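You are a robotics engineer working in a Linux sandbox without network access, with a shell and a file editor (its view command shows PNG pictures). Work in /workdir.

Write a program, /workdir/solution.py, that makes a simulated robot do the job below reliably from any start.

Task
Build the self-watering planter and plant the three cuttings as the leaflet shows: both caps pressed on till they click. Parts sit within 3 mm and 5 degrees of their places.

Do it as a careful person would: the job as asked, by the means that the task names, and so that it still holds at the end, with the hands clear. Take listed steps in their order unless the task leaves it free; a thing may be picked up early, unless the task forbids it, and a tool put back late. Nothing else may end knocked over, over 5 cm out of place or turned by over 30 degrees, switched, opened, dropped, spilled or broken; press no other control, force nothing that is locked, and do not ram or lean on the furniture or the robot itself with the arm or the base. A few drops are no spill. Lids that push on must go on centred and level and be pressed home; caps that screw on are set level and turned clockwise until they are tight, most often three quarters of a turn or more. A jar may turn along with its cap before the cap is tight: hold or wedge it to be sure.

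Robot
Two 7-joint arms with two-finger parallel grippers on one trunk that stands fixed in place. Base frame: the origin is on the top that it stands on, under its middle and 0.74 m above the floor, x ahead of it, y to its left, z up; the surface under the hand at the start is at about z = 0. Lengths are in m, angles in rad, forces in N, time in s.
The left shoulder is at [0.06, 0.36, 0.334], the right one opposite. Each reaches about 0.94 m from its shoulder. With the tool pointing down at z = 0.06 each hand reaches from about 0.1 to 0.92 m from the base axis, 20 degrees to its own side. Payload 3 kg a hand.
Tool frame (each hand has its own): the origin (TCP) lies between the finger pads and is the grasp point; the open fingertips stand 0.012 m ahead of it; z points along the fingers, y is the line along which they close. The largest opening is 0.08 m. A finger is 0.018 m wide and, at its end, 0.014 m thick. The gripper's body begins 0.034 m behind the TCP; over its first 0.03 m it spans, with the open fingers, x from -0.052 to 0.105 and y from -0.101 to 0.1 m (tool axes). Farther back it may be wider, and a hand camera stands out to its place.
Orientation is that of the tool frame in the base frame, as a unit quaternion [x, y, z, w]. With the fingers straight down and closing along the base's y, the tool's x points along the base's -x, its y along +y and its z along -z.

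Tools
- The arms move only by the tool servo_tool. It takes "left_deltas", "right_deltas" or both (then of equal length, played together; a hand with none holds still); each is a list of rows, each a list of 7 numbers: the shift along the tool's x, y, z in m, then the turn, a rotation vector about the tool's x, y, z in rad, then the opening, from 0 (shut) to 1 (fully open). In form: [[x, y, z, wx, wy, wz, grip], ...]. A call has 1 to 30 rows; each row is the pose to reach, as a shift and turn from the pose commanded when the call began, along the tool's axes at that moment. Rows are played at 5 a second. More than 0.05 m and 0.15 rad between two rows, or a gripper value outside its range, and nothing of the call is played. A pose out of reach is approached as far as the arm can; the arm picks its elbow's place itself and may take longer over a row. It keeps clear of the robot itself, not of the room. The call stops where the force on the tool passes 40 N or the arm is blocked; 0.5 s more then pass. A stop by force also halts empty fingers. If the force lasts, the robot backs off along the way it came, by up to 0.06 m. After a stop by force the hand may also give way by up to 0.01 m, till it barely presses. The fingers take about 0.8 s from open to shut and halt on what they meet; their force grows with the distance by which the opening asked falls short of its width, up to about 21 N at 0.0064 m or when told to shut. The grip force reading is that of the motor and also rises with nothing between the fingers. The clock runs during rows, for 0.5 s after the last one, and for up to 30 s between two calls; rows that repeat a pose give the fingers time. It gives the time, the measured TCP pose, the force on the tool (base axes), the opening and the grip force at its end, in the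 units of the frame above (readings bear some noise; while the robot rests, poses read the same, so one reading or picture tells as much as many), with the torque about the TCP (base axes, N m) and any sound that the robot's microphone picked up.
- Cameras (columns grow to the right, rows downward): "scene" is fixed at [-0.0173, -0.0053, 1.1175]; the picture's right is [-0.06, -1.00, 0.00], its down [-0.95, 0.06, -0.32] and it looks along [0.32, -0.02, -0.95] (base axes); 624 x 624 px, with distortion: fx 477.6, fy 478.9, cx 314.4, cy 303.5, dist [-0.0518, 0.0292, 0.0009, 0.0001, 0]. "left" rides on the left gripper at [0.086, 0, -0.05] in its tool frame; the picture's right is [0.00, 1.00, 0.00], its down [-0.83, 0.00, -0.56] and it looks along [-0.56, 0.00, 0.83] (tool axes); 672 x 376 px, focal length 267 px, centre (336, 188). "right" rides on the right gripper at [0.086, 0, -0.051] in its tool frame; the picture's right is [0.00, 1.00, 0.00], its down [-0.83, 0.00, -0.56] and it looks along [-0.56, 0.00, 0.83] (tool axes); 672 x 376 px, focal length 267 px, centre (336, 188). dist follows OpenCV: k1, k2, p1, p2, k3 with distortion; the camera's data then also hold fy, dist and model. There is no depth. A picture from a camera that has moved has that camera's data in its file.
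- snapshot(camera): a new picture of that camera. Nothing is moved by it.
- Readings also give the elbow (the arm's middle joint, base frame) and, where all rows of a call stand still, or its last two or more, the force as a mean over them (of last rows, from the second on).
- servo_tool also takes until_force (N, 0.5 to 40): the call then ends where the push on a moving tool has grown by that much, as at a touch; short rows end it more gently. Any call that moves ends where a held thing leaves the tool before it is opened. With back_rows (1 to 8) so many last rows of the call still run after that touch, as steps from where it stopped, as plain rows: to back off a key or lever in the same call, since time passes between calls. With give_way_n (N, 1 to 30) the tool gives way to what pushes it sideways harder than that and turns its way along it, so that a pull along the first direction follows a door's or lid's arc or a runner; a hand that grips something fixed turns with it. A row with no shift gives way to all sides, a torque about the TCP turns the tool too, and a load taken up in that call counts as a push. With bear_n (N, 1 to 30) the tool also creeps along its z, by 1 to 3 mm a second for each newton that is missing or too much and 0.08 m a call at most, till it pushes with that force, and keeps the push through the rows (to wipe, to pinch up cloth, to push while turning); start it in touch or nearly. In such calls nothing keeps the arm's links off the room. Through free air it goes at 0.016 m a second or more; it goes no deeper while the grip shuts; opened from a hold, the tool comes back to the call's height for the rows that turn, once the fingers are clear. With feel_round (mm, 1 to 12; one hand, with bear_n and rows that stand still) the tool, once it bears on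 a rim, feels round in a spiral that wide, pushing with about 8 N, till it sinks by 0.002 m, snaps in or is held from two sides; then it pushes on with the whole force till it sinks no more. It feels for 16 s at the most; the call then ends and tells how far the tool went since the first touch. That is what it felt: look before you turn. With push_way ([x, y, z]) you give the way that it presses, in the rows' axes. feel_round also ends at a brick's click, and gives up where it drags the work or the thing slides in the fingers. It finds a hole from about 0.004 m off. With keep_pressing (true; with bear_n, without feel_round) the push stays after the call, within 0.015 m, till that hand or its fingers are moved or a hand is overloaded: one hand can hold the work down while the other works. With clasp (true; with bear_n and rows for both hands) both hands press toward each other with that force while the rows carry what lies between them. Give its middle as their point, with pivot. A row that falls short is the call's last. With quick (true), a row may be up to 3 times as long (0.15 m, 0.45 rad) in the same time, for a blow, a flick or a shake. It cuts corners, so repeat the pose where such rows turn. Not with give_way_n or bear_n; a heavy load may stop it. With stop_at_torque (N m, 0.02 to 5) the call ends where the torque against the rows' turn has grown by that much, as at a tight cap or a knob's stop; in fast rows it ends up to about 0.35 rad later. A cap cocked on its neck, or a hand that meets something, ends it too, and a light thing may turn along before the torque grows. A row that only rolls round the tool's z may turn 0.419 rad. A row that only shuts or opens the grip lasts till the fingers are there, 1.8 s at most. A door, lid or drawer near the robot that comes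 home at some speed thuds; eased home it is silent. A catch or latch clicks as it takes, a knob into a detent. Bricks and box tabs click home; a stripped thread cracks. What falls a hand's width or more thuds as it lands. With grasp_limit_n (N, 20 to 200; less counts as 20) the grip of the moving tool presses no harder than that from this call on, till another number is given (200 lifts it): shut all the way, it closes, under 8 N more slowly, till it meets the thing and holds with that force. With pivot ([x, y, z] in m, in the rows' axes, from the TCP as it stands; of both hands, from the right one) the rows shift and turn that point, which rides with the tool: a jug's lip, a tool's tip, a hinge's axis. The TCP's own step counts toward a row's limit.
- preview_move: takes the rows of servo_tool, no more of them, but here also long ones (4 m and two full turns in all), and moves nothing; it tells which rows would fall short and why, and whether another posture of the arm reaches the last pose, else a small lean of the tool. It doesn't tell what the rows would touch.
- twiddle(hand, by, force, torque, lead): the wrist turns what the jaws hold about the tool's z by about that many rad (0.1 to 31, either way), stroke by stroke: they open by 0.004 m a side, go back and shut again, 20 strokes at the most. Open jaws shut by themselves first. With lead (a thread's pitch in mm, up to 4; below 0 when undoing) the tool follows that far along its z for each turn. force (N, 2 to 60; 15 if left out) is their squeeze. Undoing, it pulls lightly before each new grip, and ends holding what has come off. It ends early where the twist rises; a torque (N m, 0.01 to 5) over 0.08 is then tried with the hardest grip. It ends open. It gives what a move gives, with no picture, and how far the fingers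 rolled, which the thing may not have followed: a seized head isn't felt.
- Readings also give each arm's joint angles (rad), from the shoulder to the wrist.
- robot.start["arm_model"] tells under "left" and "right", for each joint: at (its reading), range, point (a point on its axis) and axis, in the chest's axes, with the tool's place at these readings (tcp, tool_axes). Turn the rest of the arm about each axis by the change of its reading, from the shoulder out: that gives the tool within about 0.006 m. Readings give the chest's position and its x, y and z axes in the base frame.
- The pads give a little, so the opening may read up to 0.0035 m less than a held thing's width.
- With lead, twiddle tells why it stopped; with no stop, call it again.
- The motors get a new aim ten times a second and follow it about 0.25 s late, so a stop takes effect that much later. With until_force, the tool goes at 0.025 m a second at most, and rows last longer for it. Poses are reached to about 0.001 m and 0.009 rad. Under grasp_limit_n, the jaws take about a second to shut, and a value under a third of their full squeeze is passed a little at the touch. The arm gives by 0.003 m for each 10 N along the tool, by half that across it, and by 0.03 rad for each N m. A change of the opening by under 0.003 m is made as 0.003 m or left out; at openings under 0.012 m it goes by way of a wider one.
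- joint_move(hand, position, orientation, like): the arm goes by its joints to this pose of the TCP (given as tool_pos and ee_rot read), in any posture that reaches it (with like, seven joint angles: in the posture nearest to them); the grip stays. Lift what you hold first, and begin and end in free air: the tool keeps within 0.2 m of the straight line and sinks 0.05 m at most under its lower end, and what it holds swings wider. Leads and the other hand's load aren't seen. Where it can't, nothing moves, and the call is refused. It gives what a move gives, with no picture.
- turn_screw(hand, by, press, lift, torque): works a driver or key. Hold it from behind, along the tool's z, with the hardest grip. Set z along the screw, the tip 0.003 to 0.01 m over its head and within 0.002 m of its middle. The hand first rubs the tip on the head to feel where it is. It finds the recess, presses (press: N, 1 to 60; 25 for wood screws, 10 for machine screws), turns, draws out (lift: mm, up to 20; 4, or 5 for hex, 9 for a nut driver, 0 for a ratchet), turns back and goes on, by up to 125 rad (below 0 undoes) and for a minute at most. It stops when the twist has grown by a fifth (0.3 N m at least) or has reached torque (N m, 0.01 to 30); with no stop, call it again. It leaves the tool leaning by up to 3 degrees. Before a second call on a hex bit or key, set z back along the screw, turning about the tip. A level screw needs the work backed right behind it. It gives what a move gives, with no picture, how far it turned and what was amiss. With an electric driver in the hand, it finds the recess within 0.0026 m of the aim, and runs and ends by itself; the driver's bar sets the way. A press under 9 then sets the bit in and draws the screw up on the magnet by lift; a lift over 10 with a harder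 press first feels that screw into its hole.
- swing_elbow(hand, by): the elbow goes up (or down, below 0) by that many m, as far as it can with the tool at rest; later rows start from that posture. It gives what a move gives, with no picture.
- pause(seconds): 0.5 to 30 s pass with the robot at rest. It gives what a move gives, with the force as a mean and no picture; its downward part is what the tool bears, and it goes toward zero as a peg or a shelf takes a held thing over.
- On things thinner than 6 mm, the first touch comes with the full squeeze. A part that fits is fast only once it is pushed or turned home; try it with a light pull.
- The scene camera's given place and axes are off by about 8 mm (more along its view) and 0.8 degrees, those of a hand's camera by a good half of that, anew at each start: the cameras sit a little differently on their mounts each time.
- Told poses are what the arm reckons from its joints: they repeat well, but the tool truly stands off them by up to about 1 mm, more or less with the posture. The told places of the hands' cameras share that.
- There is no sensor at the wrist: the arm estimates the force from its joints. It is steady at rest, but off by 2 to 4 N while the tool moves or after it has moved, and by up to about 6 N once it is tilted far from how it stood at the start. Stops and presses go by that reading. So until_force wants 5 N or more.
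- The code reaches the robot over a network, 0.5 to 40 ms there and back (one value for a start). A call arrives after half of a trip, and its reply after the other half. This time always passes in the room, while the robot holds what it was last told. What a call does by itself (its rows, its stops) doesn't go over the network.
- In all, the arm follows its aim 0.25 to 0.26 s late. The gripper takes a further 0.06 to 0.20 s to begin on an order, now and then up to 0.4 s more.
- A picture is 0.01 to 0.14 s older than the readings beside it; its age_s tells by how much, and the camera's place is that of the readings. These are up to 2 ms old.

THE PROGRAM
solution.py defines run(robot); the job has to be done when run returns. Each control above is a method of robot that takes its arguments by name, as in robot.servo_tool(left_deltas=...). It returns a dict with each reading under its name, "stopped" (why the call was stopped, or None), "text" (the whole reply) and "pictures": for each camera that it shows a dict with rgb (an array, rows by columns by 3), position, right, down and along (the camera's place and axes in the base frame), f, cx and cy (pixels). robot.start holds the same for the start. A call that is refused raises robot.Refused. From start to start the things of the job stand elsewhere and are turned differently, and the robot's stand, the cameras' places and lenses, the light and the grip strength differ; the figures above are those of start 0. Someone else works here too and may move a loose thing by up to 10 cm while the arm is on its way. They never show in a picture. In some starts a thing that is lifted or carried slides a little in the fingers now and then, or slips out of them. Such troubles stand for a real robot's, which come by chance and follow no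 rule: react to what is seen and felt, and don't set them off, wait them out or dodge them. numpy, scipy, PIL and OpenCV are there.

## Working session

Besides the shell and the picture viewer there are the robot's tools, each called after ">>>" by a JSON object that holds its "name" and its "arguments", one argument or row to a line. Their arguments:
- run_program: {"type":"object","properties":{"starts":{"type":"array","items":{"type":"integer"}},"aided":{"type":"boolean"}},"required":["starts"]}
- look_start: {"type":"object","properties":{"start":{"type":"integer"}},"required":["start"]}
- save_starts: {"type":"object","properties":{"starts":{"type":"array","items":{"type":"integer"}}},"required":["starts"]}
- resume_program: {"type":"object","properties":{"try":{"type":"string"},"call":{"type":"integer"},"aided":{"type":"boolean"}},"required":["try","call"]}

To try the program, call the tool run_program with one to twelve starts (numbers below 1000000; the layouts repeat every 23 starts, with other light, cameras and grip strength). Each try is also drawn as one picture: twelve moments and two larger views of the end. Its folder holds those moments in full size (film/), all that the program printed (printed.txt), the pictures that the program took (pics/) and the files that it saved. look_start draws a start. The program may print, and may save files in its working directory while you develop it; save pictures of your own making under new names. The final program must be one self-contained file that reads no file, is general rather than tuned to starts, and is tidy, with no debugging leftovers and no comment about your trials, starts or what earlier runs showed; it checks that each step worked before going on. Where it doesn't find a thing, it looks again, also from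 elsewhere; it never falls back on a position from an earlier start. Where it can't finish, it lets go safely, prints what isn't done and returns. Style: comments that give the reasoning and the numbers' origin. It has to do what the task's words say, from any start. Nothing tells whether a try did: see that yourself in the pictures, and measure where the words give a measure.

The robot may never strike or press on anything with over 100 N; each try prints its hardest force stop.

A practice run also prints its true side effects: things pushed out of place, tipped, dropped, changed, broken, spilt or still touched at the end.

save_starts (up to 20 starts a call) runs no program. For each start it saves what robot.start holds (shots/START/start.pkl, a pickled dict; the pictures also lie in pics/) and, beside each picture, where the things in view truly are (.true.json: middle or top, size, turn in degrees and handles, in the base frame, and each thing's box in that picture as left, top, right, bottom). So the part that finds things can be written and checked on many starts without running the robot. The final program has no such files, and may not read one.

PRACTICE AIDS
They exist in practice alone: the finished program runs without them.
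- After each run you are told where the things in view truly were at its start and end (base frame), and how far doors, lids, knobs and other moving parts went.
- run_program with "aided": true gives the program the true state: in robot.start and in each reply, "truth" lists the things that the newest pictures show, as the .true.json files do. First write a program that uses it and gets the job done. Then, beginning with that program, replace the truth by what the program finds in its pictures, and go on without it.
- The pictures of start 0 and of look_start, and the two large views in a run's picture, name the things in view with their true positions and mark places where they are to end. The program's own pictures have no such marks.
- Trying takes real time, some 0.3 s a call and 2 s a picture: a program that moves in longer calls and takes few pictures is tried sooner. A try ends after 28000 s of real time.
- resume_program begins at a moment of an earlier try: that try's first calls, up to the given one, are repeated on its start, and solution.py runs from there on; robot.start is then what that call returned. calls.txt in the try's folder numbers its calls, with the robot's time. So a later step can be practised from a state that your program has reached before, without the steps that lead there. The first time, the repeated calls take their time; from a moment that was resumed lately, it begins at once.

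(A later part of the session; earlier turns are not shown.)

```bash
cd /workdir && grep -n "PLAN\|TROUBLE\|MISSED\|STOP\|SOUND\|inspect\|find \|  sits\|NOWAY" runs/024_start37/log.txt | cut -c1-200 | grep -v "snap" | grep -v "^[0-9]*:\[1[0-9][0-9]s" | sed -n '1,200p' | grep -v "sits [a-z ]* [01]\.[5-9]" | tail -52
```

```text
63:[83s #75] find wick [107. -29.  18.] True 2.36/0.70@106,-29,18/0 2.32/0.68@106,-29,18/0 [1.  0.5 0. ] tilt 0.0/0
64:[83s #75] find wick [ 604. -277.   18.] True 2.15/0.62@603,-277,18/0 2.12/0.62@603,-277,18/179 [ 0.9 -0.1  0. ] tilt 0.0/0
65:[83s #75] find wick [  23. -165.   18.] True 1.66/0.39@22,-164,18/0 1.58/0.39@22,-164,18/178 [0.6 1.3 0. ] tilt 0.0/0
66:[83s #75] find gauge cap [191. 592.  23.] False 1.13/0.25@190,592,23/20 1.08/0.24@195,594,14/90 [-2.3  1.3  8.1] tilt 20.9/90
96:[204s #137] inspect cutting 5 [  76. -151.   60.] 1.70/0.44@75,-151,60/0 [0.8 0.9 0. ] tilt 0.0/0 yaw -73.3/-73.0
111:[239s #162] inspect cutting 5 [419. -65.  60.] 1.51/0.37@418,-65,60/0 [ 2.6 -1.5  0. ] tilt 0.0/0 yaw -178.0/-179.0
126:[273s #190] inspect gauge cap 5 [193. 591.  15.] 1.71/0.46@193,591,15/90 1.27/0.46@191,591,15/90 [0.3 0.4 0. ] tilt 90.2/90
127:[273s #190] PLAN wick right [ 603.9 -277.1   18. ] g 0 p1y134 p1y-168 0.12 True
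147:[334s #219] STOP servo_tool stopped in row 3 (right hand): it sank and bears again, or is held from two sides; the commanded pose is now the measured one
151:[342s #224] PLAN wick right [107.  -29.5  18. ] g 0 p26y31 p26y180 1.73 True
176:[396s #254] PLAN cutting right [  75.8 -151.1   60. ] g 0 p41y49 p41y-103 0.78 [ 656. -263.    0.]
191:[453s #285] PLAN wick left [  22.6 -164.7   18. ] g 0 p9y-93 p9y-79 2.02 True
216:[507s #318] PLAN deck left [324.2 431.3  18. ] g 0 p28y80 p28y-0 0.24 True
241:[558s #352] PLAN filler cap left [284.7 630.3  10. ] g 0 p7y55 p7y-29 0.04 True
267:[624s #394] PLAN pot left [416.8 124.4  20. ] g 0 p27y21 p27y-25 0.75 True
282:[661s #420]   sits pot 1.00 208 0.942102 [ 0.3  0.6 -0.2] 0.03 err [ 0.1  0.5 -0.2] tilt 0.0/0
284:[663s #421] PLAN pot right [466.7  31.   20. ] g 0 p5y133 p5y92 0.43 True
301:[709s #452] PLAN pot left [456.5 263.1  20. ] g 0 p8y54 p8y-61 0.32 True
325:[756s #483] PLAN gauge tube right [ 425.6 -385.5   47.5] g 0 p0y-52 p0y-178 0.31 True
344:[813s #518] PLAN gauge float left [ 241.3 -276.8   57.5] g 0 p0y-132 p0y-114 0.31 True
361:[872s #551] PLAN gauge cap left [193.3 591.4  15. ] g 0 p47y-20 p-44y-174 1.31 True
391:[943s #596] PLAN cane arch right [ 421.3 -169.4   91.9] g 0 p1y90 p1y90 0.03 True
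408:[992s #628] PLAN cane arch right [ 421.7 -294.5   92.5] g 0 p2y90 p2y90 0.02 True
425:[1037s #658] PLAN cutting right [ 525.7 -217.7   60. ] g 0 p37y173 p37y-168 0.56 True
446:[1094s #690] PLAN cutting right [418.6 -65.5  60. ] g 0 p5y98 p5y-174 0.14 True
483:[1186s #752] inspect cutting 5 [289. 122. 104.] 1.25/0.21@288,121,104/0 0.72/0.16@277,150,43/131 [1.8 0.8 0.1] tilt 0.0/0 yaw -96.8/-97.0
484:[1186s #752] PLAN cutting right [288.8 121.8 104.1] g 0 p40y-171 p40y-164 0.44 True
508:[1232s #780]   sits cutting 0.24 321 0.28308687 [2.5 1.2 0.1] 1.41 err [3.  3.1 0.1] tilt 0.0/0 yaw -125.7/-89.0
528:[1272s #812] inspect cutting 5 [290. 122. 104.] 1.05/0.22@290,122,103/0 0.67/0.12@317,146,43/132 [ 1.2  1.4 -0.2] tilt 0.0/0 yaw -92.9/-89.0
529:[1272s #812] PLAN cutting right [ 656.8 -263.5   60. ] g 0 p4y31 p4y166 0.77 True
566:[1356s #867]   sits cutting 0.20 402 0.05852466 [32.2  0.5 -2.1] 4.92 err [20.4  2.5 -1. ] tilt 0.7/0 yaw -177.9/-89.0
582:[1397s #897] inspect cutting 5 [292. 122. 105.] 0.84/0.19@292,122,104/0 0.70/0.17@282,92,43/132 [3.1 1.5 0.8] tilt 0.0/0 yaw -120.8/-89.0
583:[1397s #897] PLAN cutting right [292.1 122.5 104.8] g 0 p59y-154 p29y-170 0.30 True
588:[1410s #903] TROUBLE something is not where it was
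600:[1448s #929] find cutting [291. 124. 112.] False 0.90/0.14@290,123,112/0 [1.7 2.5 8.2] tilt 0.0/0 yaw -143.6/-89.0
611:[1481s #955] inspect cutting 5 [291. 123. 104.] 1.33/0.21@290,123,104/0 0.79/0.17@273,149,55/39 [1.5 2.1 0.2] tilt 0.0/0 yaw -174.2/-89.0
612:[1481s #955] PLAN cutting right [290.5 123.1 104.2] g 0 p77y-86 p3y-172 0.45 True
616:[1497s #963] TROUBLE something is not where it was
626:[1523s #984] find cutting [284. 119.  60.] False 0.91/0.18@283,118,60/0 0.84/0.14@282,158,43/132 [ -5.5  -2.3 -44. ] tilt 0.0/0 yaw -2.9/-89.0
640:[1571s #1020] inspect cutting 5 None 0.78/0.17@279,150,49/134 0.65/0.13@306,129,60/0 [ -5.5  -2.3 -44. ] tilt 0.0/0 yaw -2.9/-89.0
673:[1648s #1083] find cutting None None 0.74/0.20@293,-77,18/102 None
689:[1703s #1119] NOWAY right [ 0.7 -0.6 -0.   2.8 -0.1  0.8 -2.9] [ 2.3 -0.6  0.   2.8 -0.4  1.3 -0.8]
713:[1788s #1173] find cutting [275. 129.  60.] False 0.82/0.14@274,129,60/0 [-15.2   7.5 -44. ] tilt 0.0/0 yaw 37.6/-89.0
725:[1832s #1204] inspect cutting 5 [284. 113.  63.] 0.87/0.20@283,112,63/0 0.87/0.22@282,146,54/41 [-1.1e+08  1.9e+07 -1.0e+02] tilt 91.4/0 yaw -10.0/-90.0
726:[1832s #1204] TROUBLE no grip is to be had on the cutting
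732:[1832s #1204] inspect cutting 0 None  [-1.1e+08  1.9e+07 -1.0e+02] tilt 91.4/0 yaw -10.0/-90.0
764:[1922s #1270] find cutting None None 0.65/0.12@312,147,44/133 0.49/0.13@321,-96,20/104 None
797:[2020s #1345] find cutting None None 0.64/0.12@298,-23,18/102 0.62/0.15@305,-70,38/65 None
800:[2028s #1347] NOWAY right [ 0.  -0.5 -0.   1.5 -0.   2.1  0. ] [-2.5 -0.8  0.   2.8  0.2  1.6  0.5]
835:[2144s #1426] find cutting [270.  95.  42.] False 0.91/0.16@270,94,41/129 0.82/0.12@295,141,55/40 [-7.8e+23  1.5e+22  5.1e+23] tilt 0.0/0 yaw -1.1/-89.0
852:    self.inspect(vague[0])
854:  File "solution.py", line 1878, in inspect
```

```bash
cd /workdir && cat src/e_view.py
```

```text
# ----------------------------------------------------------------------------- pictures

# A colour's tones are the logarithms of its brightness, of red over green and of blue over green.
# Light and shade change only the first. DARK is added to each level to calm the grain in shadows.
TONES, DARK = np.array([[1 / 3, 1, 0], [1 / 3, -1, -1], [1 / 3, 0, 1]], np.float32), 12
TABLE_RGB = np.array([62, 78, 73])      # each camera's gains are set so that the table reads this
# The things' tones as measured in such pictures, and then how far each of the three spreads.
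COLOURS = {
    "table": (4.4, -0.2, -0.06, 0.35, 0.03, 0.025), "room": (4.8, -0.03, 0.02, 0.6, 0.04, 0.06),
    "grey": (4.3, -0.03, -0.01, 0.3, 0.025, 0.025), "white": (5.35, -0.02, -0.01, 0.15, 0.025, 0.025),
    "print": (5.0, -0.01, -0.03, 0.4, 0.035, 0.035), "wood": (4.7, 0.15, -0.29, 0.3, 0.025, 0.035),
    "cane": (4.4, 0.18, -0.48, 0.25, 0.04, 0.055), "cream": (4.65, 0.035, -0.155, 0.35, 0.035, 0.025),
    "clear": (4.9, -0.1, -0.01, 0.18, 0.025, 0.02), "blue": (4.3, -0.41, 0.39, 0.55, 0.13, 0.09),
    "clay": (3.9, 0.59, -0.23, 0.5, 0.12, 0.07), "red": (4.1, 0.95, -0.2, 0.35, 0.13, 0.1),
    "green": (3.8, -0.66, -0.43, 0.35, 0.1, 0.08), "leaf": (3.9, -0.35, -0.48, 0.3, 0.09, 0.12),
    "brown": (3.7, 0.09, -0.12, 0.25, 0.06, 0.06)}


def edge_strength(slopes, brighter):
    """How clear edges are, from rows of the colours' slopes across them (see circle_mark)."""
    return np.where(brighter[:, None] == 0, np.linalg.norm(slopes, axis=2),
                    (-brighter[:, None] * slopes.sum(2) / np.sqrt(3)).clip(0))


class View:
    """A picture of a hand's camera, with where it was taken and what of the robot is in it."""

    def __init__(self, arm, picture, balls, held=None):
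        self.arm, self.balls = arm, balls
        self.rgb = picture["rgb"]
        self.told = camera_pose(picture)
        self.focal = picture["f"]
        self.centre = np.array([picture["cx"], picture["cy"]]) - 0.5    # pixels count from 0
        self.tool = self.told @ inverse(arm.mount)      # has one more digit than the tool's reading
        self.width = arm.width
        self.held = held and Thing(held.shape, self.tool @ arm.hold)

    @property
    def pose(self):
        return self.told @ self.arm.camera_error

    def local(self, points):
        pose = self.pose
        return (points - pose[:3, 3]) @ pose[:3, :3]

    def pixels(self, points):
        local = self.local(points)
        return self.focal * local[..., :2] / np.maximum(local[..., 2:], 0.001) + self.centre

    def points(self, pixels, depths):
        """The points that lie behind these pixels, this far along the camera's axis."""
        flat = np.c_[(pixels - self.centre) / self.focal, np.ones(len(pixels))]
        return placed(self.pose, flat * np.reshape(depths, (-1, 1)))

    def sample(self, image, pixels):
        pixels = pixels.astype(np.float32)
        return cv2.remap(image, pixels[..., 0], pixels[..., 1], cv2.INTER_LINEAR,
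                         borderMode=cv2.BORDER_REPLICATE)

    def to_robot(self, points):
        """At which share of the way to each point the line of sight meets the fingers or links."""
        eye = self.pose[:3, 3]
        lows, highs = (corners[:4, None] for corners in hand_boxes(self.width))
        start = placed(inverse(self.tool), eye)
        rays = placed(inverse(self.tool), points) - start + 1e-9
        meets = np.stack([(lows - 0.001 - start) / rays, (highs + 0.001 - start) / rays])
        enter, leave = meets.min(0).max(2), meets.max(0).min(2)
        shares = np.where(enter < leave, enter / 1.1, np.inf).min(0)        # with their shadows
        middles = self.balls[:, :3] - eye
        nearest = unit(points - eye) @ middles.T
        inside = nearest ** 2 - (np.sum(middles * middles, 1) - self.balls[:, 3] ** 2)
        k, ball = np.nonzero((inside > 0) & (nearest > 0))
        reach = nearest[k, ball] - np.sqrt(inside[k, ball])
        np.minimum.at(shares, k, reach / np.linalg.norm(points[k] - eye, axis=1))
        return shares

    def to_things(self, points, things):
        """At which share of the way to each point the line of sight first meets one of the things,
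        and that thing's colour there."""
        shares, colours = np.full(len(points), np.inf), np.full(len(points), None)
        eye = self.pose[:3, 3]
        ways = unit(points - eye)
        for thing in things:
            back = inverse(thing.pose)
            for piece in thing.shape.pieces:
                toward = placed(thing.pose, piece.middle) - eye
                near = np.flatnonzero(toward @ toward - (ways @ toward) ** 2 < piece.extent ** 2)
                if len(near):
                    enter, leave = piece.span(placed(back, eye), placed(back, points[near]))
                    met = (enter < leave) & (enter < shares[near]) & (leave > 0)
                    shares[near[met]] = enter[met]
                    colours[near[met]] = piece.colour or thing.shape.colour
        return shares, colours

    def behind_things(self, points, things, reach=0.995):
        return self.to_things(points, things)[0] < reach

    @cached_property
    def tones(self):
        return np.log(cv2.GaussianBlur(self.rgb * self.arm.gains, (0, 0), 0.7) + DARK) @ TONES

    def likeness(self, colour):
        """How well each pixel fits the colour, from 0 to 1; 0.5 at three spreads off."""
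        means, spreads = np.array(COLOURS[colour]).reshape(2, 3)
        off = cv2.transform(self.tones, np.c_[np.diag(1 / spreads), -means / spreads])
        return 1 / (1 + np.square(cv2.transform(off * off, np.full((1, 3), 1 / 9))))

    def backdrop(self, things, table):
        """What the picture would show if there were only these things on the table: the depth at
        each pixel, how well the pixel fits a colour that would be there or just beside it, and
        whether two colours meet there."""
        height, width = self.rgb.shape[:2]
        rows, columns = np.mgrid[1.5:height:4, 1.5:width:4]
        eye = self.pose[:3, 3]
        ends = self.points(np.c_[columns.ravel(), rows.ravel()], 1.0)
        floor = eye[2] / np.maximum(eye[2] - ends[:, 2], 0.01)
        spots = (eye + floor[:, None] * (ends - eye))[:, :2]
        depths, colours = self.to_things(ends, things + [self.held] * bool(self.held))
        colours[depths == np.inf] = "room"
        colours[(depths == np.inf) & ((spots > table[0]) & (spots < table[1])).all(1)] = "table"
        robot = self.to_robot(ends)
        colours[robot < np.minimum(depths, floor)] = "room"

        def enlarged(values, widen=1):
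            image = cv2.dilate(values.reshape(rows.shape).astype(np.float32), np.ones((widen, widen)))
            return cv2.resize(image, (width, height), interpolation=cv2.INTER_NEAREST)

        areas = {colour: enlarged(colours == colour, 3) for colour in set(colours)}
        fits = np.max([self.likeness(colour) * area for colour, area in areas.items()], 0)
        return enlarged(np.minimum.reduce([depths, floor, robot])), fits, sum(areas.values()) > 1

    @cached_property
    def bare(self):
        """1 where the picture shows nothing but the table for 2 px around."""
        return cv2.erode((self.likeness("table") > 0.5).astype(np.uint8), np.ones((5, 5)))

    def misses(self, thing):
        """Whether the picture shows the bare table where much of the thing should be."""
        probes = placed(thing.pose, thing.shape.probes)
        pixels = self.pixels(probes[self.frames(probes)])
        return len(pixels) > len(probes) / 2 and self.sample(self.bare, pixels[None]).mean() > 0.4

    def frames(self, points):
        pixels = self.pixels(points)
        return ((self.local(points)[:, 2] > 0.03) & (pixels > 3).all(1)
                & (pixels < np.array(self.rgb.shape[1::-1]) - 4).all(1))

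    def sees(self, points, things=()):
        seen = self.frames(points)
        seen[seen] = self.to_robot(points[seen]) > 1
        seen[seen] = ~self.behind_things(points[seen], things)
        return seen

    def edges_of(self, thing, others):
        """Where the picture should show edges of the thing: points on it, the edges' outward
        directions in the picture, and which side is the brighter (see circle_mark)."""
        shape, found = thing.shape, []
        if self.local(thing.middle)[2] < 0.03:
            return np.zeros((0, 3)), np.zeros((0, 2)), np.zeros(0)
        for piece in shape.outlined:
            corners = placed(thing.pose, piece.corners)
            pixels = self.pixels(corners)
            loop = cv2.convexHull(pixels.astype(np.float32), returnPoints=False)[:, 0]
            loop = np.r_[loop, loop[0]]
            sides = np.diff(pixels[loop], axis=0)
            marks = np.r_[0, np.cumsum(np.linalg.norm(sides, axis=1))]
            places = np.interp(np.arange(0.5, marks[-1], max(2.0, marks[-1] / 160)),
                               marks, np.arange(len(loop)))
            k, share = places.astype(int), (places % 1)[:, None]
            points = corners[loop[k]] * (1 - share) + corners[loop[k + 1]] * share
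            normals = unit(sides[k, ::-1] * [1, -1])
            # An outline that lies over another piece of the same thing shows no sure edge.
            beside = self.points(self.pixels(points) + 1.5 * normals, self.local(points)[:, 2])
            free = ~self.behind_things(beside, [thing], reach=np.inf)
            found.append((points[free], normals[free], np.zeros(free.sum())))
        if shape.marks:
            points = placed(thing.pose, shape.marks[0])
            outward = shape.marks[1] @ thing.pose[:3, :3].T
            along = self.pixels(points + 1e-4 * np.cross(thing.pose[:3, 2], outward)) - self.pixels(points)
            # Seen at under 12 degrees, the edges on a face run into each other.
            free = ((unit(self.pose[:3, 3] - points) @ thing.pose[:3, 2] > 0.2)
                    & ~self.behind_things(points + 0.001 * thing.pose[:3, 2], [thing]))
            found.append((points[free], unit(along[free, ::-1] * [-1, 1]), shape.marks[2][free]))
        if not found:
            return np.zeros((0, 3)), np.zeros((0, 2)), np.zeros(0)
        points, normals, brighter = (np.concatenate(column) for column in zip(*found))
        seen = self.sees(points, others)
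        return points[seen], normals[seen], brighter[seen]

    def finger_edges(self):
        """The same for two edges on each finger, where its dark pad meets the metal."""
        points, normals = [], []
        for side in (-1, 1):
            for ends in (((9, 9.5, -4), (9, 9.36, 8)), ((6, 6.94, -7), (-6, 6.94, -7))):
                line = placed(self.tool, (np.linspace(*ends, 12) * MM + [0, self.width / 2, 0]) * [1, side, 1])
                across = unit(np.diff(self.pixels(line), axis=0).mean(0))[::-1] * [1, -1]
                points += list(line)
                normals += [side * np.sign(across[0]) * across] * len(line)
        return np.array(points), np.array(normals), np.full(len(points), -1)

    @cached_property
    def smooth(self):
        return cv2.GaussianBlur(self.rgb, (0, 0), 0.9)

    def best_shift(self, pixels, normals, brighter, reach):
        """The shift within reach (px) that lays most of these edges on edges of the picture."""
        shifts = np.mgrid[-reach:reach + 1, -reach:reach + 1].reshape(2, -1).T
        some = slice(None, None, len(pixels) // 150 + 1)
        slopes = sum(0.5 * side * self.sample(self.smooth, (pixels + side * normals)[some, None] + shifts)
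                     for side in (-1, 1))
        shown = np.tanh(edge_strength(slopes, brighter[some]) / 12).mean(0)
        return shifts[np.argmax(shown * (1 - 0.15 * np.sum(shifts ** 2, 1) / reach ** 2))]

    def nearest_edges(self, pixels, normals, brighter, reach):
        """How far out along the normals the clearest edge within reach (px) lies, and whether
        there is one."""
        steps = np.arange(-reach - 2, reach + 2.01, 0.5)
        line = pixels[:, None] + steps[:, None] * normals[:, None]
        aside = (normals[:, ::-1] * [1, -1])[:, None]
        image = self.rgb.astype(np.float32)
        colours = np.mean([self.sample(image, line + k * aside) for k in (-0.7, 0, 0.7)], 0)
        slopes = 2 * gaussian_filter1d(colours, 1.4, axis=1, order=1)       # per pixel
        strength = edge_strength(slopes, brighter)
        peaks = ((strength >= np.roll(strength, 1, 1)) & (strength >= np.roll(strength, -1, 1))
                 & (np.abs(steps) <= reach))
        best = np.argmax(strength * peaks * np.exp(-0.5 * (steps / reach) ** 2), 1)
        best, row = best.clip(1, len(steps) - 2), np.arange(len(pixels))
        before, top, after = (strength[row, best + k] for k in (-1, 0, 1))
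        offsets = steps[best] + 0.25 * (before - after) / np.minimum(before - 2 * top + after, -1e-6)
        return offsets, peaks[row, best] & (top > 3)        # grain stays under 3 levels a pixel


def colour_shown(thing, views, others):
    """How well the views show the thing's colour where they see it, from 0 to 1; 1 if they do not."""
    probes, fits = placed(thing.pose, thing.shape.probes), []
    for view in views:
        pixels = view.pixels(probes[view.sees(probes, others + [view.held] * bool(view.held))])
        fits += list(view.sample(view.likeness(thing.shape.colour), pixels[None])[0]) if len(pixels) else []
    return np.mean(fits) if len(fits) > 10 else 1.0


def align(thing, views, others, spread, reach=0.006, frame=None, calibrate=None):
    """Moves the thing till its edges lie on those in the views. Returns the share of them that
    is found there and their number.

    spread says how far it may have shifted along, and turned about, the axes of frame (the
    base's, at the thing's middle, if left out); 0 holds it. reach is how far off it may be at
    first. With calibrate, an arm, that arm's camera error is solved for as well; once that is
    small, the edges of its fingers tie the camera to the TCP.
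    """
    frame = pose_of(thing.middle) if frame is None else frame
    # The unknowns: the thing's shift and turn, the camera's, and how far blur widens outlines.
    spread = np.r_[spread, np.repeat([0.006, 0.01], 3) * (calibrate is not None), 0.3]
    total, support = np.zeros(13), np.zeros(0, bool)
    for first, share in zip([True] + [False] * 5, (1, 0.7, 0.5, 0.3, 0, 0)):
        sights = [(view, True, *view.edges_of(thing, others + [view.held] * bool(view.held and not thing.held)))
                  for view in views]
        sights += [(view, False, *view.finger_edges()) for view in views if view.arm is calibrate and reach < 0.01]
        slopes, errors, scales, found, owns = [], [], [], [], []
        for view, own, points, normals, brighter in sights:
            if not len(points):
                continue
            local = view.local(points)
            pixel_reach = round(np.clip(share * reach * view.focal / np.median(local[:, 2]), 2, 14))
            pixels, shift = view.pixels(points), np.zeros(2)
            if first:
                shift = view.best_shift(pixels, normals, brighter, pixel_reach)
                pixel_reach = max(pixel_reach // 2, 2)
            offsets, good = view.nearest_edges(pixels + shift, normals, brighter, pixel_reach)
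            # How a point's picture moves along its normal as the point moves.
            pull = view.focal / local[:, 2:] * np.c_[
                normals, -np.sum(normals * local[:, :2], 1) / local[:, 2]]
            framed = own * pull @ view.pose[:3, :3].T @ frame[:3, :3]
            slopes.append(np.c_[
                framed, np.cross(placed(inverse(frame), points), framed),
                -np.c_[pull, np.cross(local, pull)] * (view.arm is calibrate), brighter == 0])
            errors.append(offsets + normals @ shift - total[12] * (brighter == 0))
            scales.append(np.full(len(points), pixel_reach / 5 + np.linalg.norm(shift) / 3))
            found.append(good)
            owns.append(np.full(len(points), own))
        if not any(map(any, owns)):
            return 0.0, 0
        slopes, errors, scales, found, owns = map(np.concatenate, (slopes, errors, scales, found, owns))
        slopes, step = slopes * spread, np.zeros(13)
        for _ in range(6):
            # Cauchy weights. Neighbouring points err alike, so each counts as if 1.5 px off.
            weights = found / (1 + ((errors - slopes @ step) / scales) ** 2) / 1.5 ** 2
            step = np.linalg.solve(slopes.T * weights @ slopes + np.eye(13),
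                                   slopes.T * weights @ errors - total / np.maximum(spread, 1e-9))
        support = (found & (np.abs(errors - slopes @ step) < 1))[owns]
        step *= spread
        total += step
        thing.pose = frame @ moved(turn(*step[3:6]), step[:3]) @ inverse(frame) @ thing.pose
        if calibrate is not None:
            calibrate.camera_error = calibrate.camera_error @ moved(turn(*step[9:12]), step[6:9])
    return support.mean(), len(support)
```

```bash
cd /workdir && sed -n '425,530p' runs/024_start37/log.txt | grep -v "view cost\|arrived" | cut -c1-220; cat dev/show.py
```

```text
[1037s #658] PLAN cutting right [ 525.7 -217.7   60. ] g 0 p37y173 p37y-168 0.56 True
[1050s #662]   posture right [ 5.2  0.1 -5.1 -0.1 -0.5  0.5  0.1] [ 0.6 -0.1  0.   2.4 -0.8  0.6 -0.9]
[1053s #665]   measure cutting 0.96 112 0.3226691 [-0.2 -0.1  0. ] err [1.5 0.2 0. ] tilt 0.0/0 yaw -110.4/-110.0
[1053s #665]   measure cutting 0.96 112 0.32315546 [-0. -0.  0.] err [1.5 0.1 0. ] tilt 0.0/0 yaw -110.5/-110.0
[1054s #667]   measure cutting 0.91 136 0.2757759 [ 0.2 -0.3  0. ] err [ 1.7 -0.1  0. ] tilt 0.0/0 yaw -110.4/-110.0
[1054s #667]   measure cutting 0.94 248 0.30224565 [-0.1  0.1 -0.1] err [ 1.6 -0.  -0.1] tilt 0.0/0 yaw -110.3/-110.0
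[1058s #670]   measure cutting 0.87 397 0.3067631 [-0.  -0.2  0. ] err [ 1.6 -0.3  0. ] tilt 0.0/0 yaw -110.5/-110.0
[1061s #671]   width 11.10
[1063s #673]   hold 0.50 0.96 139 [-0.5  0.1 -0.7] [ 0.3 -0.1  0.1] err [2.6 0.6 0.5] tilt 0.4/0 yaw -110.3/-110.0
[1069s #675]   posture right [-9.  -0.   8.9  0.1  0.4 -0.6 -0.2] [ 0.7 -0.   0.1  2.3 -1.2  0.5 -1.5]
[1072s #676]   posture right [-17.8   0.1  17.9  -0.1  -0.6   0.1   0.1] [ 1.1  0.   0.2  2.  -0.6  0.9 -1.8]
[1076s #680]   hold 0.50 0.76 136 [-0.1 -0.8 -0. ] [-2.  -0.3  2.6] err [2.  1.5 3.6] tilt 0.8/1 yaw -93.3/-94.0
[1076s #680]   hold 3.00 0.95 129 [-2.3 -0.2  2.9] [-2.3 -0.5  3.3] err [ 1.9  1.1 -0.1] tilt 1.1/1 yaw -94.0/-94.0
[1076s #680]   measure pot 0.98 82 0.9331023 [ 0. -0. -0.] err [ 0.2 -0.8 -0. ] tilt 0.0/0
[1078s #682]   hold 0.50 0.95 130 [-0.1  0.   0. ] [-0.   0.   0.1] err [2.  0.9 0.3] tilt 0.3/0 yaw -89.9/-90.0
[1078s #682]   measure pot 0.97 79 0.8929244 [ 0. -0.  0.] err [ 0.2 -0.8  0. ] tilt 0.0/0
[1087s #685]   fed True [-0.8  0.5  0.1] [-0.7 -1.   1.1]
[1093s #689]   sits cutting 0.94 96 0.18841271 [-0.6 -0.3  0.3] 0.31 err [1.7 0.8 0.3] tilt 0.2/0 yaw -90.3/-90.0
[1093s #689]   TRUE ([0.286, 0.213, 0.104], [0.044, 0.164], 0, -90.0)
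[1094s #690] PLAN cutting right [418.6 -65.5  60. ] g 0 p5y98 p5y-174 0.14 True
[1102s #695]   measure cutting 0.87 156 0.35802355 [-0.3 -0.1  0. ] err [ 2.3 -1.5  0. ] tilt 0.0/0 yaw -179.2/-179.0
[1102s #695]   measure cutting 0.88 156 0.35774285 [-0. -0.  0.] err [ 2.3 -1.5  0. ] tilt 0.0/0 yaw -179.2/-179.0
[1103s #697]   measure cutting 0.88 224 0.44875047 [-0.2  0.2 -0. ] err [ 2.1 -1.3 -0. ] tilt 0.0/0 yaw -179.3/-179.0
[1103s #697]   measure cutting 0.89 383 0.40168947 [ 0.1 -0.1  0.1] err [ 2.2 -1.4  0.1] tilt 0.0/0 yaw -179.3/-179.0
[1107s #700]   measure cutting 0.86 710 0.42724094 [-0.2 -0.1  0.1] err [ 2.  -1.5  0.1] tilt 0.0/0 yaw -179.3/-179.0
[1110s #701]   width 11.60
[1112s #703]   hold 0.50 0.91 289 [-0.1  0.2 -0.4] [ 0.1 -0.4 -0.3] err [ 1.3 -1.1  0.4] tilt 0.4/0 yaw -178.9/-179.0
[1125s #708]   posture right [-5.6 -0.2  5.6  0.4 -0.3 -0.5  0.1] [ 1.   0.   0.2  2.2 -0.1  0.8 -2. ]
[1127s #711]   hold 0.50 0.93 289 [-0.1  0.1  0.2] [-0.2  0.2  0.2] err [ 2.2  0.4 -0.3] tilt 0.3/1 yaw -90.3/-90.0
[1127s #711]   measure pot 0.95 118 0.8465827 [ 0.7 -1.2 -0.2] err [ 0.7  0.1 -0.2] tilt 0.0/0
[1129s #713]   hold 0.50 0.91 290 [-0.1  0.   0.1] [0.1 0.1 0. ] err [1.6 0.8 0.3] tilt 0.3/1 yaw -90.3/-90.0
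[1129s #713]   measure pot 0.98 119 0.84554726 [ 0.1 -0.2 -0.1] err [ 0.9 -0.1 -0.1] tilt 0.0/0
[1137s #716]   fed True [-0.   0.4  0.7] [ 0.2 -0.1  0. ]
[1144s #720]   sits cutting 0.97 171 0.2320959 [ 0.1 -1.3 -0. ] 7.12 err [ 2.   0.3 -0. ] tilt 0.3/0 yaw -97.2/-97.0
[1144s #720]   TRUE ([0.287, 0.121, 0.104], [0.044, 0.164], 0, -97.0)
[1151s #724]   posture right [-7.3  0.1  7.2  0.1 -0.2 -0.2  0.2] [ 1.1  0.   0.1  2.4 -0.1  0.6 -0.4]
[1152s #725]   posture right [-10.6   0.   10.6  -0.1  -0.5   0.2   0.4] [ 1.2  0.   0.   2.4 -0.1  0.5  0.4]
[1159s #730]   posture right [-4.9  0.   4.9  0.   0.4 -0.3 -0.2] [ 1.  -0.   0.1  2.3 -0.   0.8 -0.2]
[1161s #731]   posture right [-8.6 -0.1  8.3  0.1  1.  -0.2 -0.6] [ 1.1 -0.1 -0.   2.2  0.1  1.  -0.9]
[1162s #732]   posture right [-9.   0.1  9.1 -0.  -1.1  0.   0.8] [ 1.1  0.1  0.   2.3  0.1  0.7 -0.9]
[1173s #741]   posture right [-4.9  0.1  5.  -0.2 -0.5  0.   0.2] [ 1.2  0.1  0.   1.9  0.   1.2 -2.8]
[1181s #747]   posture right [ 4.4  0.2 -4.6 -0.3  1.   0.3 -0.8] [ 1.2  0.1  0.   2.  -0.   1.  -0.3]
[1182s #748]   posture right [ 5.3 -0.  -5.6  0.2  1.  -0.3 -0.8] [ 1.2  0.1  0.   2.  -0.1  1.   0.5]
[1184s #749]   posture right [ 5.9 -0.1 -6.1  0.2  0.7 -0.1 -0.6] [ 1.2  0.1 -0.   2.  -0.1  1.   1.3]
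[1186s #752] inspect cutting 5 [289. 122. 104.] 1.25/0.21@288,121,104/0 0.72/0.16@277,150,43/131 [1.8 0.8 0.1] tilt 0.0/0 yaw -96.8/-97.0
[1186s #752] PLAN cutting right [288.8 121.8 104.1] g 0 p40y-171 p40y-164 0.44 True
[1197s #755]   posture right [-7.8  0.   7.8  0.1 -0.9 -0.   0.6] [ 1.3  0.1  0.   2.3 -0.7  0.8 -0.3]
[1198s #756]   posture right [-10.4   0.   10.4   0.1  -0.1  -0.3  -0.1] [ 1.3 -0.   0.   2.4 -1.1  0.7 -1.2]
[1200s #758]   measure cutting 0.93 82 0.35507348 [ 0.5 -0.4  0. ] err [2.3 0.4 0.2] tilt 0.0/0 yaw -96.9/-97.0
[1200s #758]   measure cutting 0.93 82 0.3553374 [0. 0. 0.] err [2.3 0.4 0.2] tilt 0.0/0 yaw -96.9/-97.0
[1201s #760]   measure cutting 0.91 85 0.30032113 [-0.1 -0.2  0. ] err [2.3 0.2 0.2] tilt 0.0/0 yaw -97.4/-97.0
[1201s #760]   measure cutting 0.90 167 0.32740548 [0.  0.1 0.1] err [2.3 0.3 0.2] tilt 0.0/0 yaw -97.3/-97.0
[1205s #763]   measure cutting 0.92 262 0.32473025 [ 0.2 -0.3 -0.2] err [ 2.5  0.  -0. ] tilt 0.0/0 yaw -97.8/-97.0
[1208s #764]   width 11.10
[1210s #766]   hold 0.50 0.84 86 [-0.4 -0.1 -0.5] [ 0.1 -0.6  1. ] err [2.  0.7 0.5] tilt 1.0/0 yaw -98.6/-97.0
[1210s #766]   hold 3.00 0.83 86 [-0.3  0.  -0.6] [-0.4 -0.8  1.4] err [1.9 0.4 0.7] tilt 1.0/0 yaw -99.3/-97.0
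[1210s #766]   hold 7.00 0.57 90 [-3.5  0.2  1.3] [ 3.3  4.3 -1.5] err [ 5.   1.9 -2.5] tilt 4.6/0 yaw -94.5/-97.0
[1213s #768]   posture right [-11.1  -0.2  10.9   0.2   0.7  -0.7  -0.5] [ 1.3 -0.1  0.   2.5 -1.1  0.6 -1.2]
[1215s #771]   hold 0.50 0.87 85 [-0.1  0.1 -0.2] [-0.2 -0.1  0.4] err [1.2 1.6 0.1] tilt 1.1/0 yaw -91.3/-90.0
[1215s #771]   hold 3.00 0.85 85 [ 0.3  0.1 -0.4] [-0.4 -0.3  0.6] err [1.2 1.5 0.6] tilt 1.2/0 yaw -91.7/-90.0
[1215s #771]   hold 7.00 0.58 91 [-3.1  0.3  1.6] [ 3.2  4.7 -2.7] err [ 4.1  3.  -2.8] tilt 4.4/0 yaw -86.7/-90.0
[1215s #771]   measure pot 0.95 79 0.8695536 [ 0.1 -0.1  0. ] err [ 0.9 -0.1  0. ] tilt 0.0/0
[1217s #773]   hold 0.50 0.81 86 [-0.1 -0.  -0.1] [-0.1  0.   0.1] err [1.5 1.2 0.6] tilt 0.2/1 yaw -90.7/-89.0
[1217s #773]   hold 3.00 0.83 86 [ 0.7 -0.  -0.5] [-0.4 -0.2  0.4] err [1.6 1.2 1.3] tilt 0.4/1 yaw -91.1/-89.0
[1217s #773]   hold 7.00 0.65 92 [ 0.7 -0.1 -0.2] [ 2.3  3.3 -1.2] err [4.5 3.2 1.3] tilt 3.4/1 yaw -88.0/-89.0
[1217s #773]   measure pot 0.99 78 0.92811203 [-0.2  0.  -0. ] err [ 0.7 -0.1 -0. ] tilt 0.0/0
[1226s #776]   fed True [0.9 0.9 0.2] [-0.7 -0.5  0.3]
[1232s #780]   sits cutting 0.24 321 0.28308687 [2.5 1.2 0.1] 1.41 err [3.  3.1 0.1] tilt 0.0/0 yaw -125.7/-89.0
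[1232s #780]   TRUE ([0.289, 0.121, 0.104], [0.044, 0.164], 0, -89.0)
[1237s #783]   posture right [-6.3  0.1  6.3 -0.1  0.5  0.  -0.4] [ 1.1 -0.   0.1  2.4 -0.6  0.6 -0.5]
[1238s #784]   posture right [-12.8   0.1  12.8  -0.   -0.5   0.1   0.6] [ 1.2  0.   0.   2.4 -0.   0.6  0.2]
[1245s #789]   posture right [-5.3 -0.2  5.3  0.1  0.  -0.1 -0.2] [ 1.1 -0.   0.1  2.3  0.   0.8 -0.5]
[1252s #795]   posture right [-4.8 -0.1  5.2  0.3 -1.  -0.6  0.7] [ 1.   0.2  0.   1.9  0.3  1.4 -2.6]
[1258s #800]   posture right [-7.5  0.   7.9  0.2 -1.3 -0.4  0.8] [ 1.2  0.1  0.   1.9  0.1  1.2 -2.9]
[1266s #807]   posture right [ 4.7 -0.1 -5.   0.   0.9 -0.  -0.6] [ 1.2  0.2  0.   2.   0.   1.1 -0.4]
[1268s #808]   posture right [ 5.5  0.1 -5.8 -0.2  1.   0.4 -0.6] [1.2 0.1 0.  2.  0.  1.1 0.4]
[1270s #809]   posture right [ 6.  -0.  -6.3 -0.   0.8  0.  -0.4] [1.2 0.1 0.  1.9 0.  1.1 1.2]
[1272s #812] inspect cutting 5 [290. 122. 104.] 1.05/0.22@290,122,103/0 0.67/0.12@317,146,43/132 [ 1.2  1.4 -0.2] tilt 0.0/0 yaw -92.9/-89.0
[1272s #812] PLAN cutting right [ 656.8 -263.5   60. ] g 0 p4y31 p4y166 0.77 True
# ./py dev/show.py run start tagsubstr|#n,n [scale] [x0,y0,x1,y1] : views with the model edges of the map as it was at the NEXT view
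from rv import *
r=(int(sys.argv[1]),int(sys.argv[2]));key=sys.argv[3];sc=int(sys.argv[4]) if len(sys.argv)>4 else 2
box=tuple(map(int,sys.argv[5].split(','))) if len(sys.argv)>5 and sys.argv[5]!='-' else None
cols=int(sys.argv[6]) if len(sys.argv)>6 else 3
V,A,T=run_views(r,err=True);ims=[]
for k,v in enumerate(V):
    if (key[0]=='#' and str(v.n) in key[1:].split(',')) or (key[0]!='#' and key in v.tag):
        v.arm.camera_error=v.e['err']
        th=[t for t in v.things if not t.held]
        if v.held:
            nx=V[k+1].e if k+1<len(V) and V[k+1].e['held'] else v.e
            th.append(Thing(v.held.shape,v.tool@nx['hold']))
        im=draw(v,[] if os.environ.get('RAW') else [t for t in th if t.shape not in(LEAFLET,)],sc,box);cv2.putText(im,f'{v.n} {v.tag}',(3,14),0,.5,(0,255,255));ims.append(im)
mont(ims,cols)
```

```bash
cd /workdir && grep -n "PLAN" runs/022_start10/log.txt | head -8 | cut -c1-150; sed -n '/#352\] PLAN/,$p' runs/024_start33/log.txt | grep -v "view cost" | cut -c1-200 | head -90
```

```text
125:[284s #198] PLAN wick right [486.  -38.9  18. ] g 0 p14y-30 p14y15 0.54 True
148:[335s #230] PLAN wick left [ 139.1 -112.5   18. ] g 0 p18y-19 p18y-44 1.32 True
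169:[388s #265] PLAN wick left [ 304.6 -297.5   18. ] g 0 p15y162 p15y-7 0.43 True
194:[441s #299] PLAN pot right [180.5 271.7  20. ] g 0 p-21y147 p-21y55 5.13 [ 684. -227.    0.]
212:[503s #336] PLAN deck left [295.7 507.1  18. ] g 0 p35y81 p35y-180 2.12 True
217:[529s #343] PLAN deck left [295.7 507.1  18. ] g 0 p29y81 p29y-180 1.92 True
255:[618s #406] PLAN deck left [661.2 622.5  18. ] g 0 p11y26 p11y0 1.97 True
279:[673s #445] PLAN filler cap left [150.4 670.9  11. ] g 0 p15y94 p15y-75 0.17 True
[526s #352] PLAN deck left [295.9 503.7  18. ] g 0 p28y81 p28y80 2.39 [693. 630.   0.]
[552s #358]   arrived 1 [ 0.1  0.  -0.4] 0.57
[553s #360]   measure deck 0.94 434 0.86154044 [-0.1  1.2  0.5] err [-0.2 -0.1  0.5] tilt 0.0/0 yaw 170.7/171.0
[553s #360]   measure deck 0.94 434 0.8615502 [-0.   0.   0.5] err [-0.2 -0.1  0.5] tilt 0.0/0 yaw 170.7/171.0
[555s #362]   measure deck 0.90 351 0.62446386 [0.2 0.2 0.1] err [-0.   0.2  0.1] tilt 0.0/0 yaw 170.8/171.0
[555s #362]   measure deck 0.88 785 0.7524937 [-0.1 -0.1  0.3] err [-0.1  0.   0.3] tilt 0.0/0 yaw 170.7/171.0
[559s #365]   measure deck 0.84 984 0.701264 [-0.1  0.1  0.2] err [-0.2  0.1  0.2] tilt 0.0/0 yaw 170.7/171.0
[562s #366]   width 7.90
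[563s #368]   hold 0.50 0.81 211 [-0.4  0.1 -0.3] [-0.2 -0.6  0.2] err [-0.7 -0.3 -0.2] tilt 0.6/1 yaw 170.5/170.0
[569s #371] STOP joint_move stopped (left hand): the force on the tool passed its limit at 40 N (the readings are from after the stop); the commanded pose is now the me
[569s #371]   posture left [ -2.8 -14.7  -0.8  22.2  -1.2  -5.5  -4.4] [-0.5  0.9  0.   1.2  0.4  1.3  0.7]
[569s #371] TROUBLE the left hand was stopped: stopped (left hand): the force on the tool passed its limit at 40 N (the readings are from after the stop); the commanded pose is now the measured one
[571s #372] STOP joint_move stopped (left hand): the force on the tool passed its limit at 40 N (the readings are from after the stop); the commanded pose is now the me
[571s #372]   posture left [ -2.6  -2.5  -1.2   0.2 -12.4  13.6 -17.8] [-0.5  0.7  0.   1.7  0.6  0.9  1. ]
[571s #372] TROUBLE the left hand was stopped: stopped (left hand): the force on the tool passed its limit at 40 N (the readings are from after the stop); the commanded pose is now the measured one
[572s #373] STOP joint_move stopped (left hand): the force on the tool passed its limit at 47 N (the readings are from after the stop); the commanded pose is now the me
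[572s #373]   posture left [ -8.7   4.   -1.5 -13.6 -29.4  37.6 -37.8] [-0.4  0.6  0.   1.9  1.   0.5  1.4]
[572s #373] TROUBLE the left hand was stopped: stopped (left hand): the force on the tool passed its limit at 47 N (the readings are from after the stop); the commanded pose is now the measured one
[580s #376] STOP joint_move stopped (left hand): the force on the tool passed its limit at 45 N (the readings are from after the stop); the commanded pose is now the me
[580s #376] TROUBLE the left hand was stopped: stopped (left hand): the force on the tool passed its limit at 45 N (the readings are from after the stop); the commanded pose is now the measured one
[584s #378]   arrived 1 [-1.3  1.4  0.4] 0.78
[586s #381]   hold 0.50 0.04 205 [ 0.2 -0.   0. ] [0.  0.2 0.5] err [-9.9 -6.5 11.1] tilt 89.6/61 yaw 18.4/33.0
[586s #381]   hold 3.00 0.06 210 [ 1. -0.  1.] [0.2 1.3 0.6] err [-9.  -6.6 10. ] tilt 88.6/61 yaw 18.2/33.0
[586s #381]   hold 7.00 0.06 213 [ 3.9 -0.1  1. ] [0.2 2.1 0.6] err [-7.9 -4.7  7.8] tilt 87.9/61 yaw 18.1/33.0
[588s #382] STOP servo_tool stopped in row 2 (left hand): the force on the tool passed its limit at 42 N (the readings are from after the stop); the commanded pose is n
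[588s #382] TROUBLE the left hand was stopped: stopped in row 2 (left hand): the force on the tool passed its limit at 42 N (the readings are from after the stop); the commanded pose is now the measur
[588s #382] TROUBLE no grip is to be had on the deck
[596s #384]   arrived 1 [-0.2  0.7  0.5] 0.24
[598s #387]   hold 0.50 0.03 207 [0.1 0.  0. ] [-0.1  0.2  0.2] err [-2.1 -8.4 10.8] tilt 90.6/55 yaw 55.0/60.0
[598s #387]   hold 3.00 0.20 196 [ 0.8 -0.2 -2. ] [-0.6  0.4  2.3] err [-3.8 -7.  10.3] tilt 90.0/55 yaw 54.3/60.0
[598s #387]   hold 7.00 0.25 193 [ 1.4  0.2 -2. ] [-1.  -1.2  2.2] err [-3.6 -6.5 10.4] tilt 91.5/55 yaw 54.9/60.0
[600s #389]   hold 0.50 0.04 210 [-0.1 -0.  -0.1] [ 0.4 -0.2 -0.1] err [-2.9 -8.8 10.9] tilt 90.7/55 yaw 54.6/60.0
[600s #389]   hold 3.00 0.22 199 [ 0.6  0.1 -0.5] [-0.7 -0.2  2.4] err [-2.9 -7.5 10. ] tilt 90.6/55 yaw 54.3/60.0
[600s #389]   hold 7.00 0.03 217 [-3.2  0.4  3.9] [-0.5 -2.2  0.7] err [  1.3 -11.9  12. ] tilt 92.5/55 yaw 55.1/60.0
[603s #391]   fed True [-1.1 -0.2  4.9] [-7.7  0.6 -1.5]
[605s #392] SOUND servo_tool heard: thud stops so far: 5, the hardest at 47 N
[608s #395]   measure deck 0.01 220 0.34424633 [ 1.3  1.4 -0.1] err [ 11.2 -84.8 145.9] tilt 89.9/1 yaw 53.5/76.0
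[608s #395]   TRUE ([0.682, 0.716, 0.014], [-0.008, 0.037], 1, 76.0)
[615s #398]   posture left [ 6.2  0.3 -6.4 -0.2  0.2  0.4 -0.2] [-0.2  0.  -0.4  2.   1.2  1.  -1.9]
[623s #402]   posture left [ 4.3  0.1 -4.8 -0.1  0.9  0.3 -0.6] [-0.2  0.2  0.   1.6  0.1  1.3  1.3]
[623s #402]   arrived 2 [-0.5  0.4  0.1] 0.14
[634s #409]   arrived 1 [-0.3  0.2  0.3] 0.13
[638s #412]   arrived 1 [-0.8  0.1  0.1] 0.17
[642s #416]   arrived 1 [-0.  -0.1  0.1] 0.26
[647s #420]   arrived 1 [-0.3  0.2  0.3] 0.16
[648s #422] inspect deck 5 [683. 717.  13.] 2.12/0.64@682,716,13/1 1.60/0.64@682,715,18/0 [ 0.7  0.8 -0.8] tilt 1.3/1 yaw 76.3/76.0
[648s #422] PLAN deck left [682.7 716.8  13.2] g 0 p35y166 p34y-0 0.39 True
[653s #423]   posture left [-22.3  -0.3  22.5   0.1   0.1  -0.   -0. ] [ 0.5 -0.   0.   2.6  0.3  1.1  0.3]
[653s #423]   arrived 1 [-0.8  0.4  0.2] 0.30
[654s #425]   measure trough 0.84 202 0.8856924 [-0.1 -0.5  0.1] err [ 0.3 -0.3  0.1] tilt 0.0/0
[662s #429]   arrived 2 [-1.1  0.7  0.2] 0.27
[663s #431]   measure deck 0.94 412 0.82006073 [-0.6  0.   1.5] err [0.1 0.8 0.7] tilt 1.3/1 yaw 76.3/76.0
[663s #431]   measure deck 0.94 412 0.82005924 [-0.   0.   1.5] err [0.1 0.8 0.7] tilt 1.3/1 yaw 76.3/76.0
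[664s #433]   measure deck 0.93 264 0.7109265 [-0.3 -0.2  1.4] err [-0.2  0.6  0.6] tilt 1.3/1 yaw 76.3/76.0
[664s #433]   measure deck 0.92 676 0.7719328 [0.1 0.1 1.4] err [-0.1  0.7  0.6] tilt 1.3/1 yaw 76.3/76.0
[668s #436]   measure deck 0.91 824 0.7306322 [ 0.  -0.   1.3] err [-0.   0.6  0.5] tilt 1.3/1 yaw 76.3/76.0
[671s #437]   width 7.90
[672s #439]   hold 0.50 0.71 157 [ 0.1 -0.  -1.1] [0.1 0.2 0.1] err [-0.4 -0.3 -0. ] tilt 1.2/1 yaw 76.2/76.0
[672s #439]   hold 3.00 0.87 153 [ 1.2  0.  -1.6] [ 0.2 -1.4  0.1] err [-0.1 -0.4  0.9] tilt 1.4/1 yaw 76.2/76.0
[672s #439]   hold 7.00 0.88 153 [ 1.2 -0.  -1.6] [ 0.2 -1.4  0.1] err [-0.1 -0.4  0.9] tilt 1.5/1 yaw 76.2/76.0
[678s #441] STOP joint_move stopped (left hand): the held thing left the tool; the commanded pose is now the measured one
[678s #441] SOUND joint_move heard: thud stops so far: 5, the hardest at 47 N stopped (left hand): the held t
[678s #441]   posture left [-3.3  4.3  0.4 -1.9  4.4 -5.9  3.5] [-0.2  0.1 -0.1  2.   0.6  1.1  1.1]
[678s #441] TROUBLE a part slipped out of the left hand
[680s #442]   arrived 1 [-0.6  0.4  0.5] 0.29
[691s #449]   arrived 1 [-0.4  0.6 -0.3] 0.41
[695s #452]   arrived 1 [-0.4 -0.1 -0.3] 0.47
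[700s #456]   arrived 1 [0.5 0.2 0.2] 0.22
[701s #458] find deck [553. 396.  40.] True 1.39/0.49@553,395,40/5 1.16/0.49@574,396,28/0 [-48.6   1.   20.3] tilt 5.3/175 yaw -179.3/1.0
[701s #458] PLAN deck left [553.4 396.   40.3] g 0 p-15y91 p-17y180 1.43 True
[710s #461]   arrived 1 [-0.6  0.1  0.5] 0.17
[712s #463]   measure trough 0.77 197 0.8661791 [ 0.9 -0.7  0.2] err [ 1.2 -1.   0.2] tilt 0.0/0
[718s #466]   posture left [-15.1  -0.3  15.    0.2  -0.4  -0.4   0.5] [ 0.8  0.  -0.4  2.7  0.2  0.8 -1.1]
[723s #469]   arrived 1 [-0.2  0.3 -0.3] 0.12
[724s #471]   measure deck 0.37 385 0.7772433 [-0.2 -1.5  1.8] err [-48.8  -0.5  22.1] tilt 5.3/175 yaw -179.2/1.0
[724s #471]   measure deck 0.37 385 0.77728486 [-0.  -0.   1.8] err [-48.8  -0.5  22.1] tilt 5.3/175 yaw -179.2/1.0
[726s #473]   measure deck 0.31 338 0.71952593 [ 0.1 -0.1  1.7] err [-48.7  -0.5  22. ] tilt 5.3/175 yaw -179.2/1.0
[726s #473]   measure deck 0.40 722 0.7542626 [-0.1 -0.1  2.1] err [-48.8  -0.6  22.4] tilt 5.3/175 yaw -179.2/1.0
[730s #476]   measure deck 0.33 885 0.6751245 [0.  0.  1.9] err [-48.8  -0.6  22.2] tilt 5.3/175 yaw -179.2/1.0
[732s #477]   width 0.00
[732s #477] TROUBLE the fingers did not close on the deck
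[732s #477] Traceback (most recent call last):
  File "solution.py", line 2286, in build
    self.advance(step)
    ~~~~~~~~~~~~^^^^^^
  File "solution.py", line 2261, in advance
    self.pick(plan)
    ~~~~~~~~~^^^^^^
  File "solution.py", line 2052, in pick
    raise Trouble(f"the fingers did not close on the {thing.shape.name}")
```

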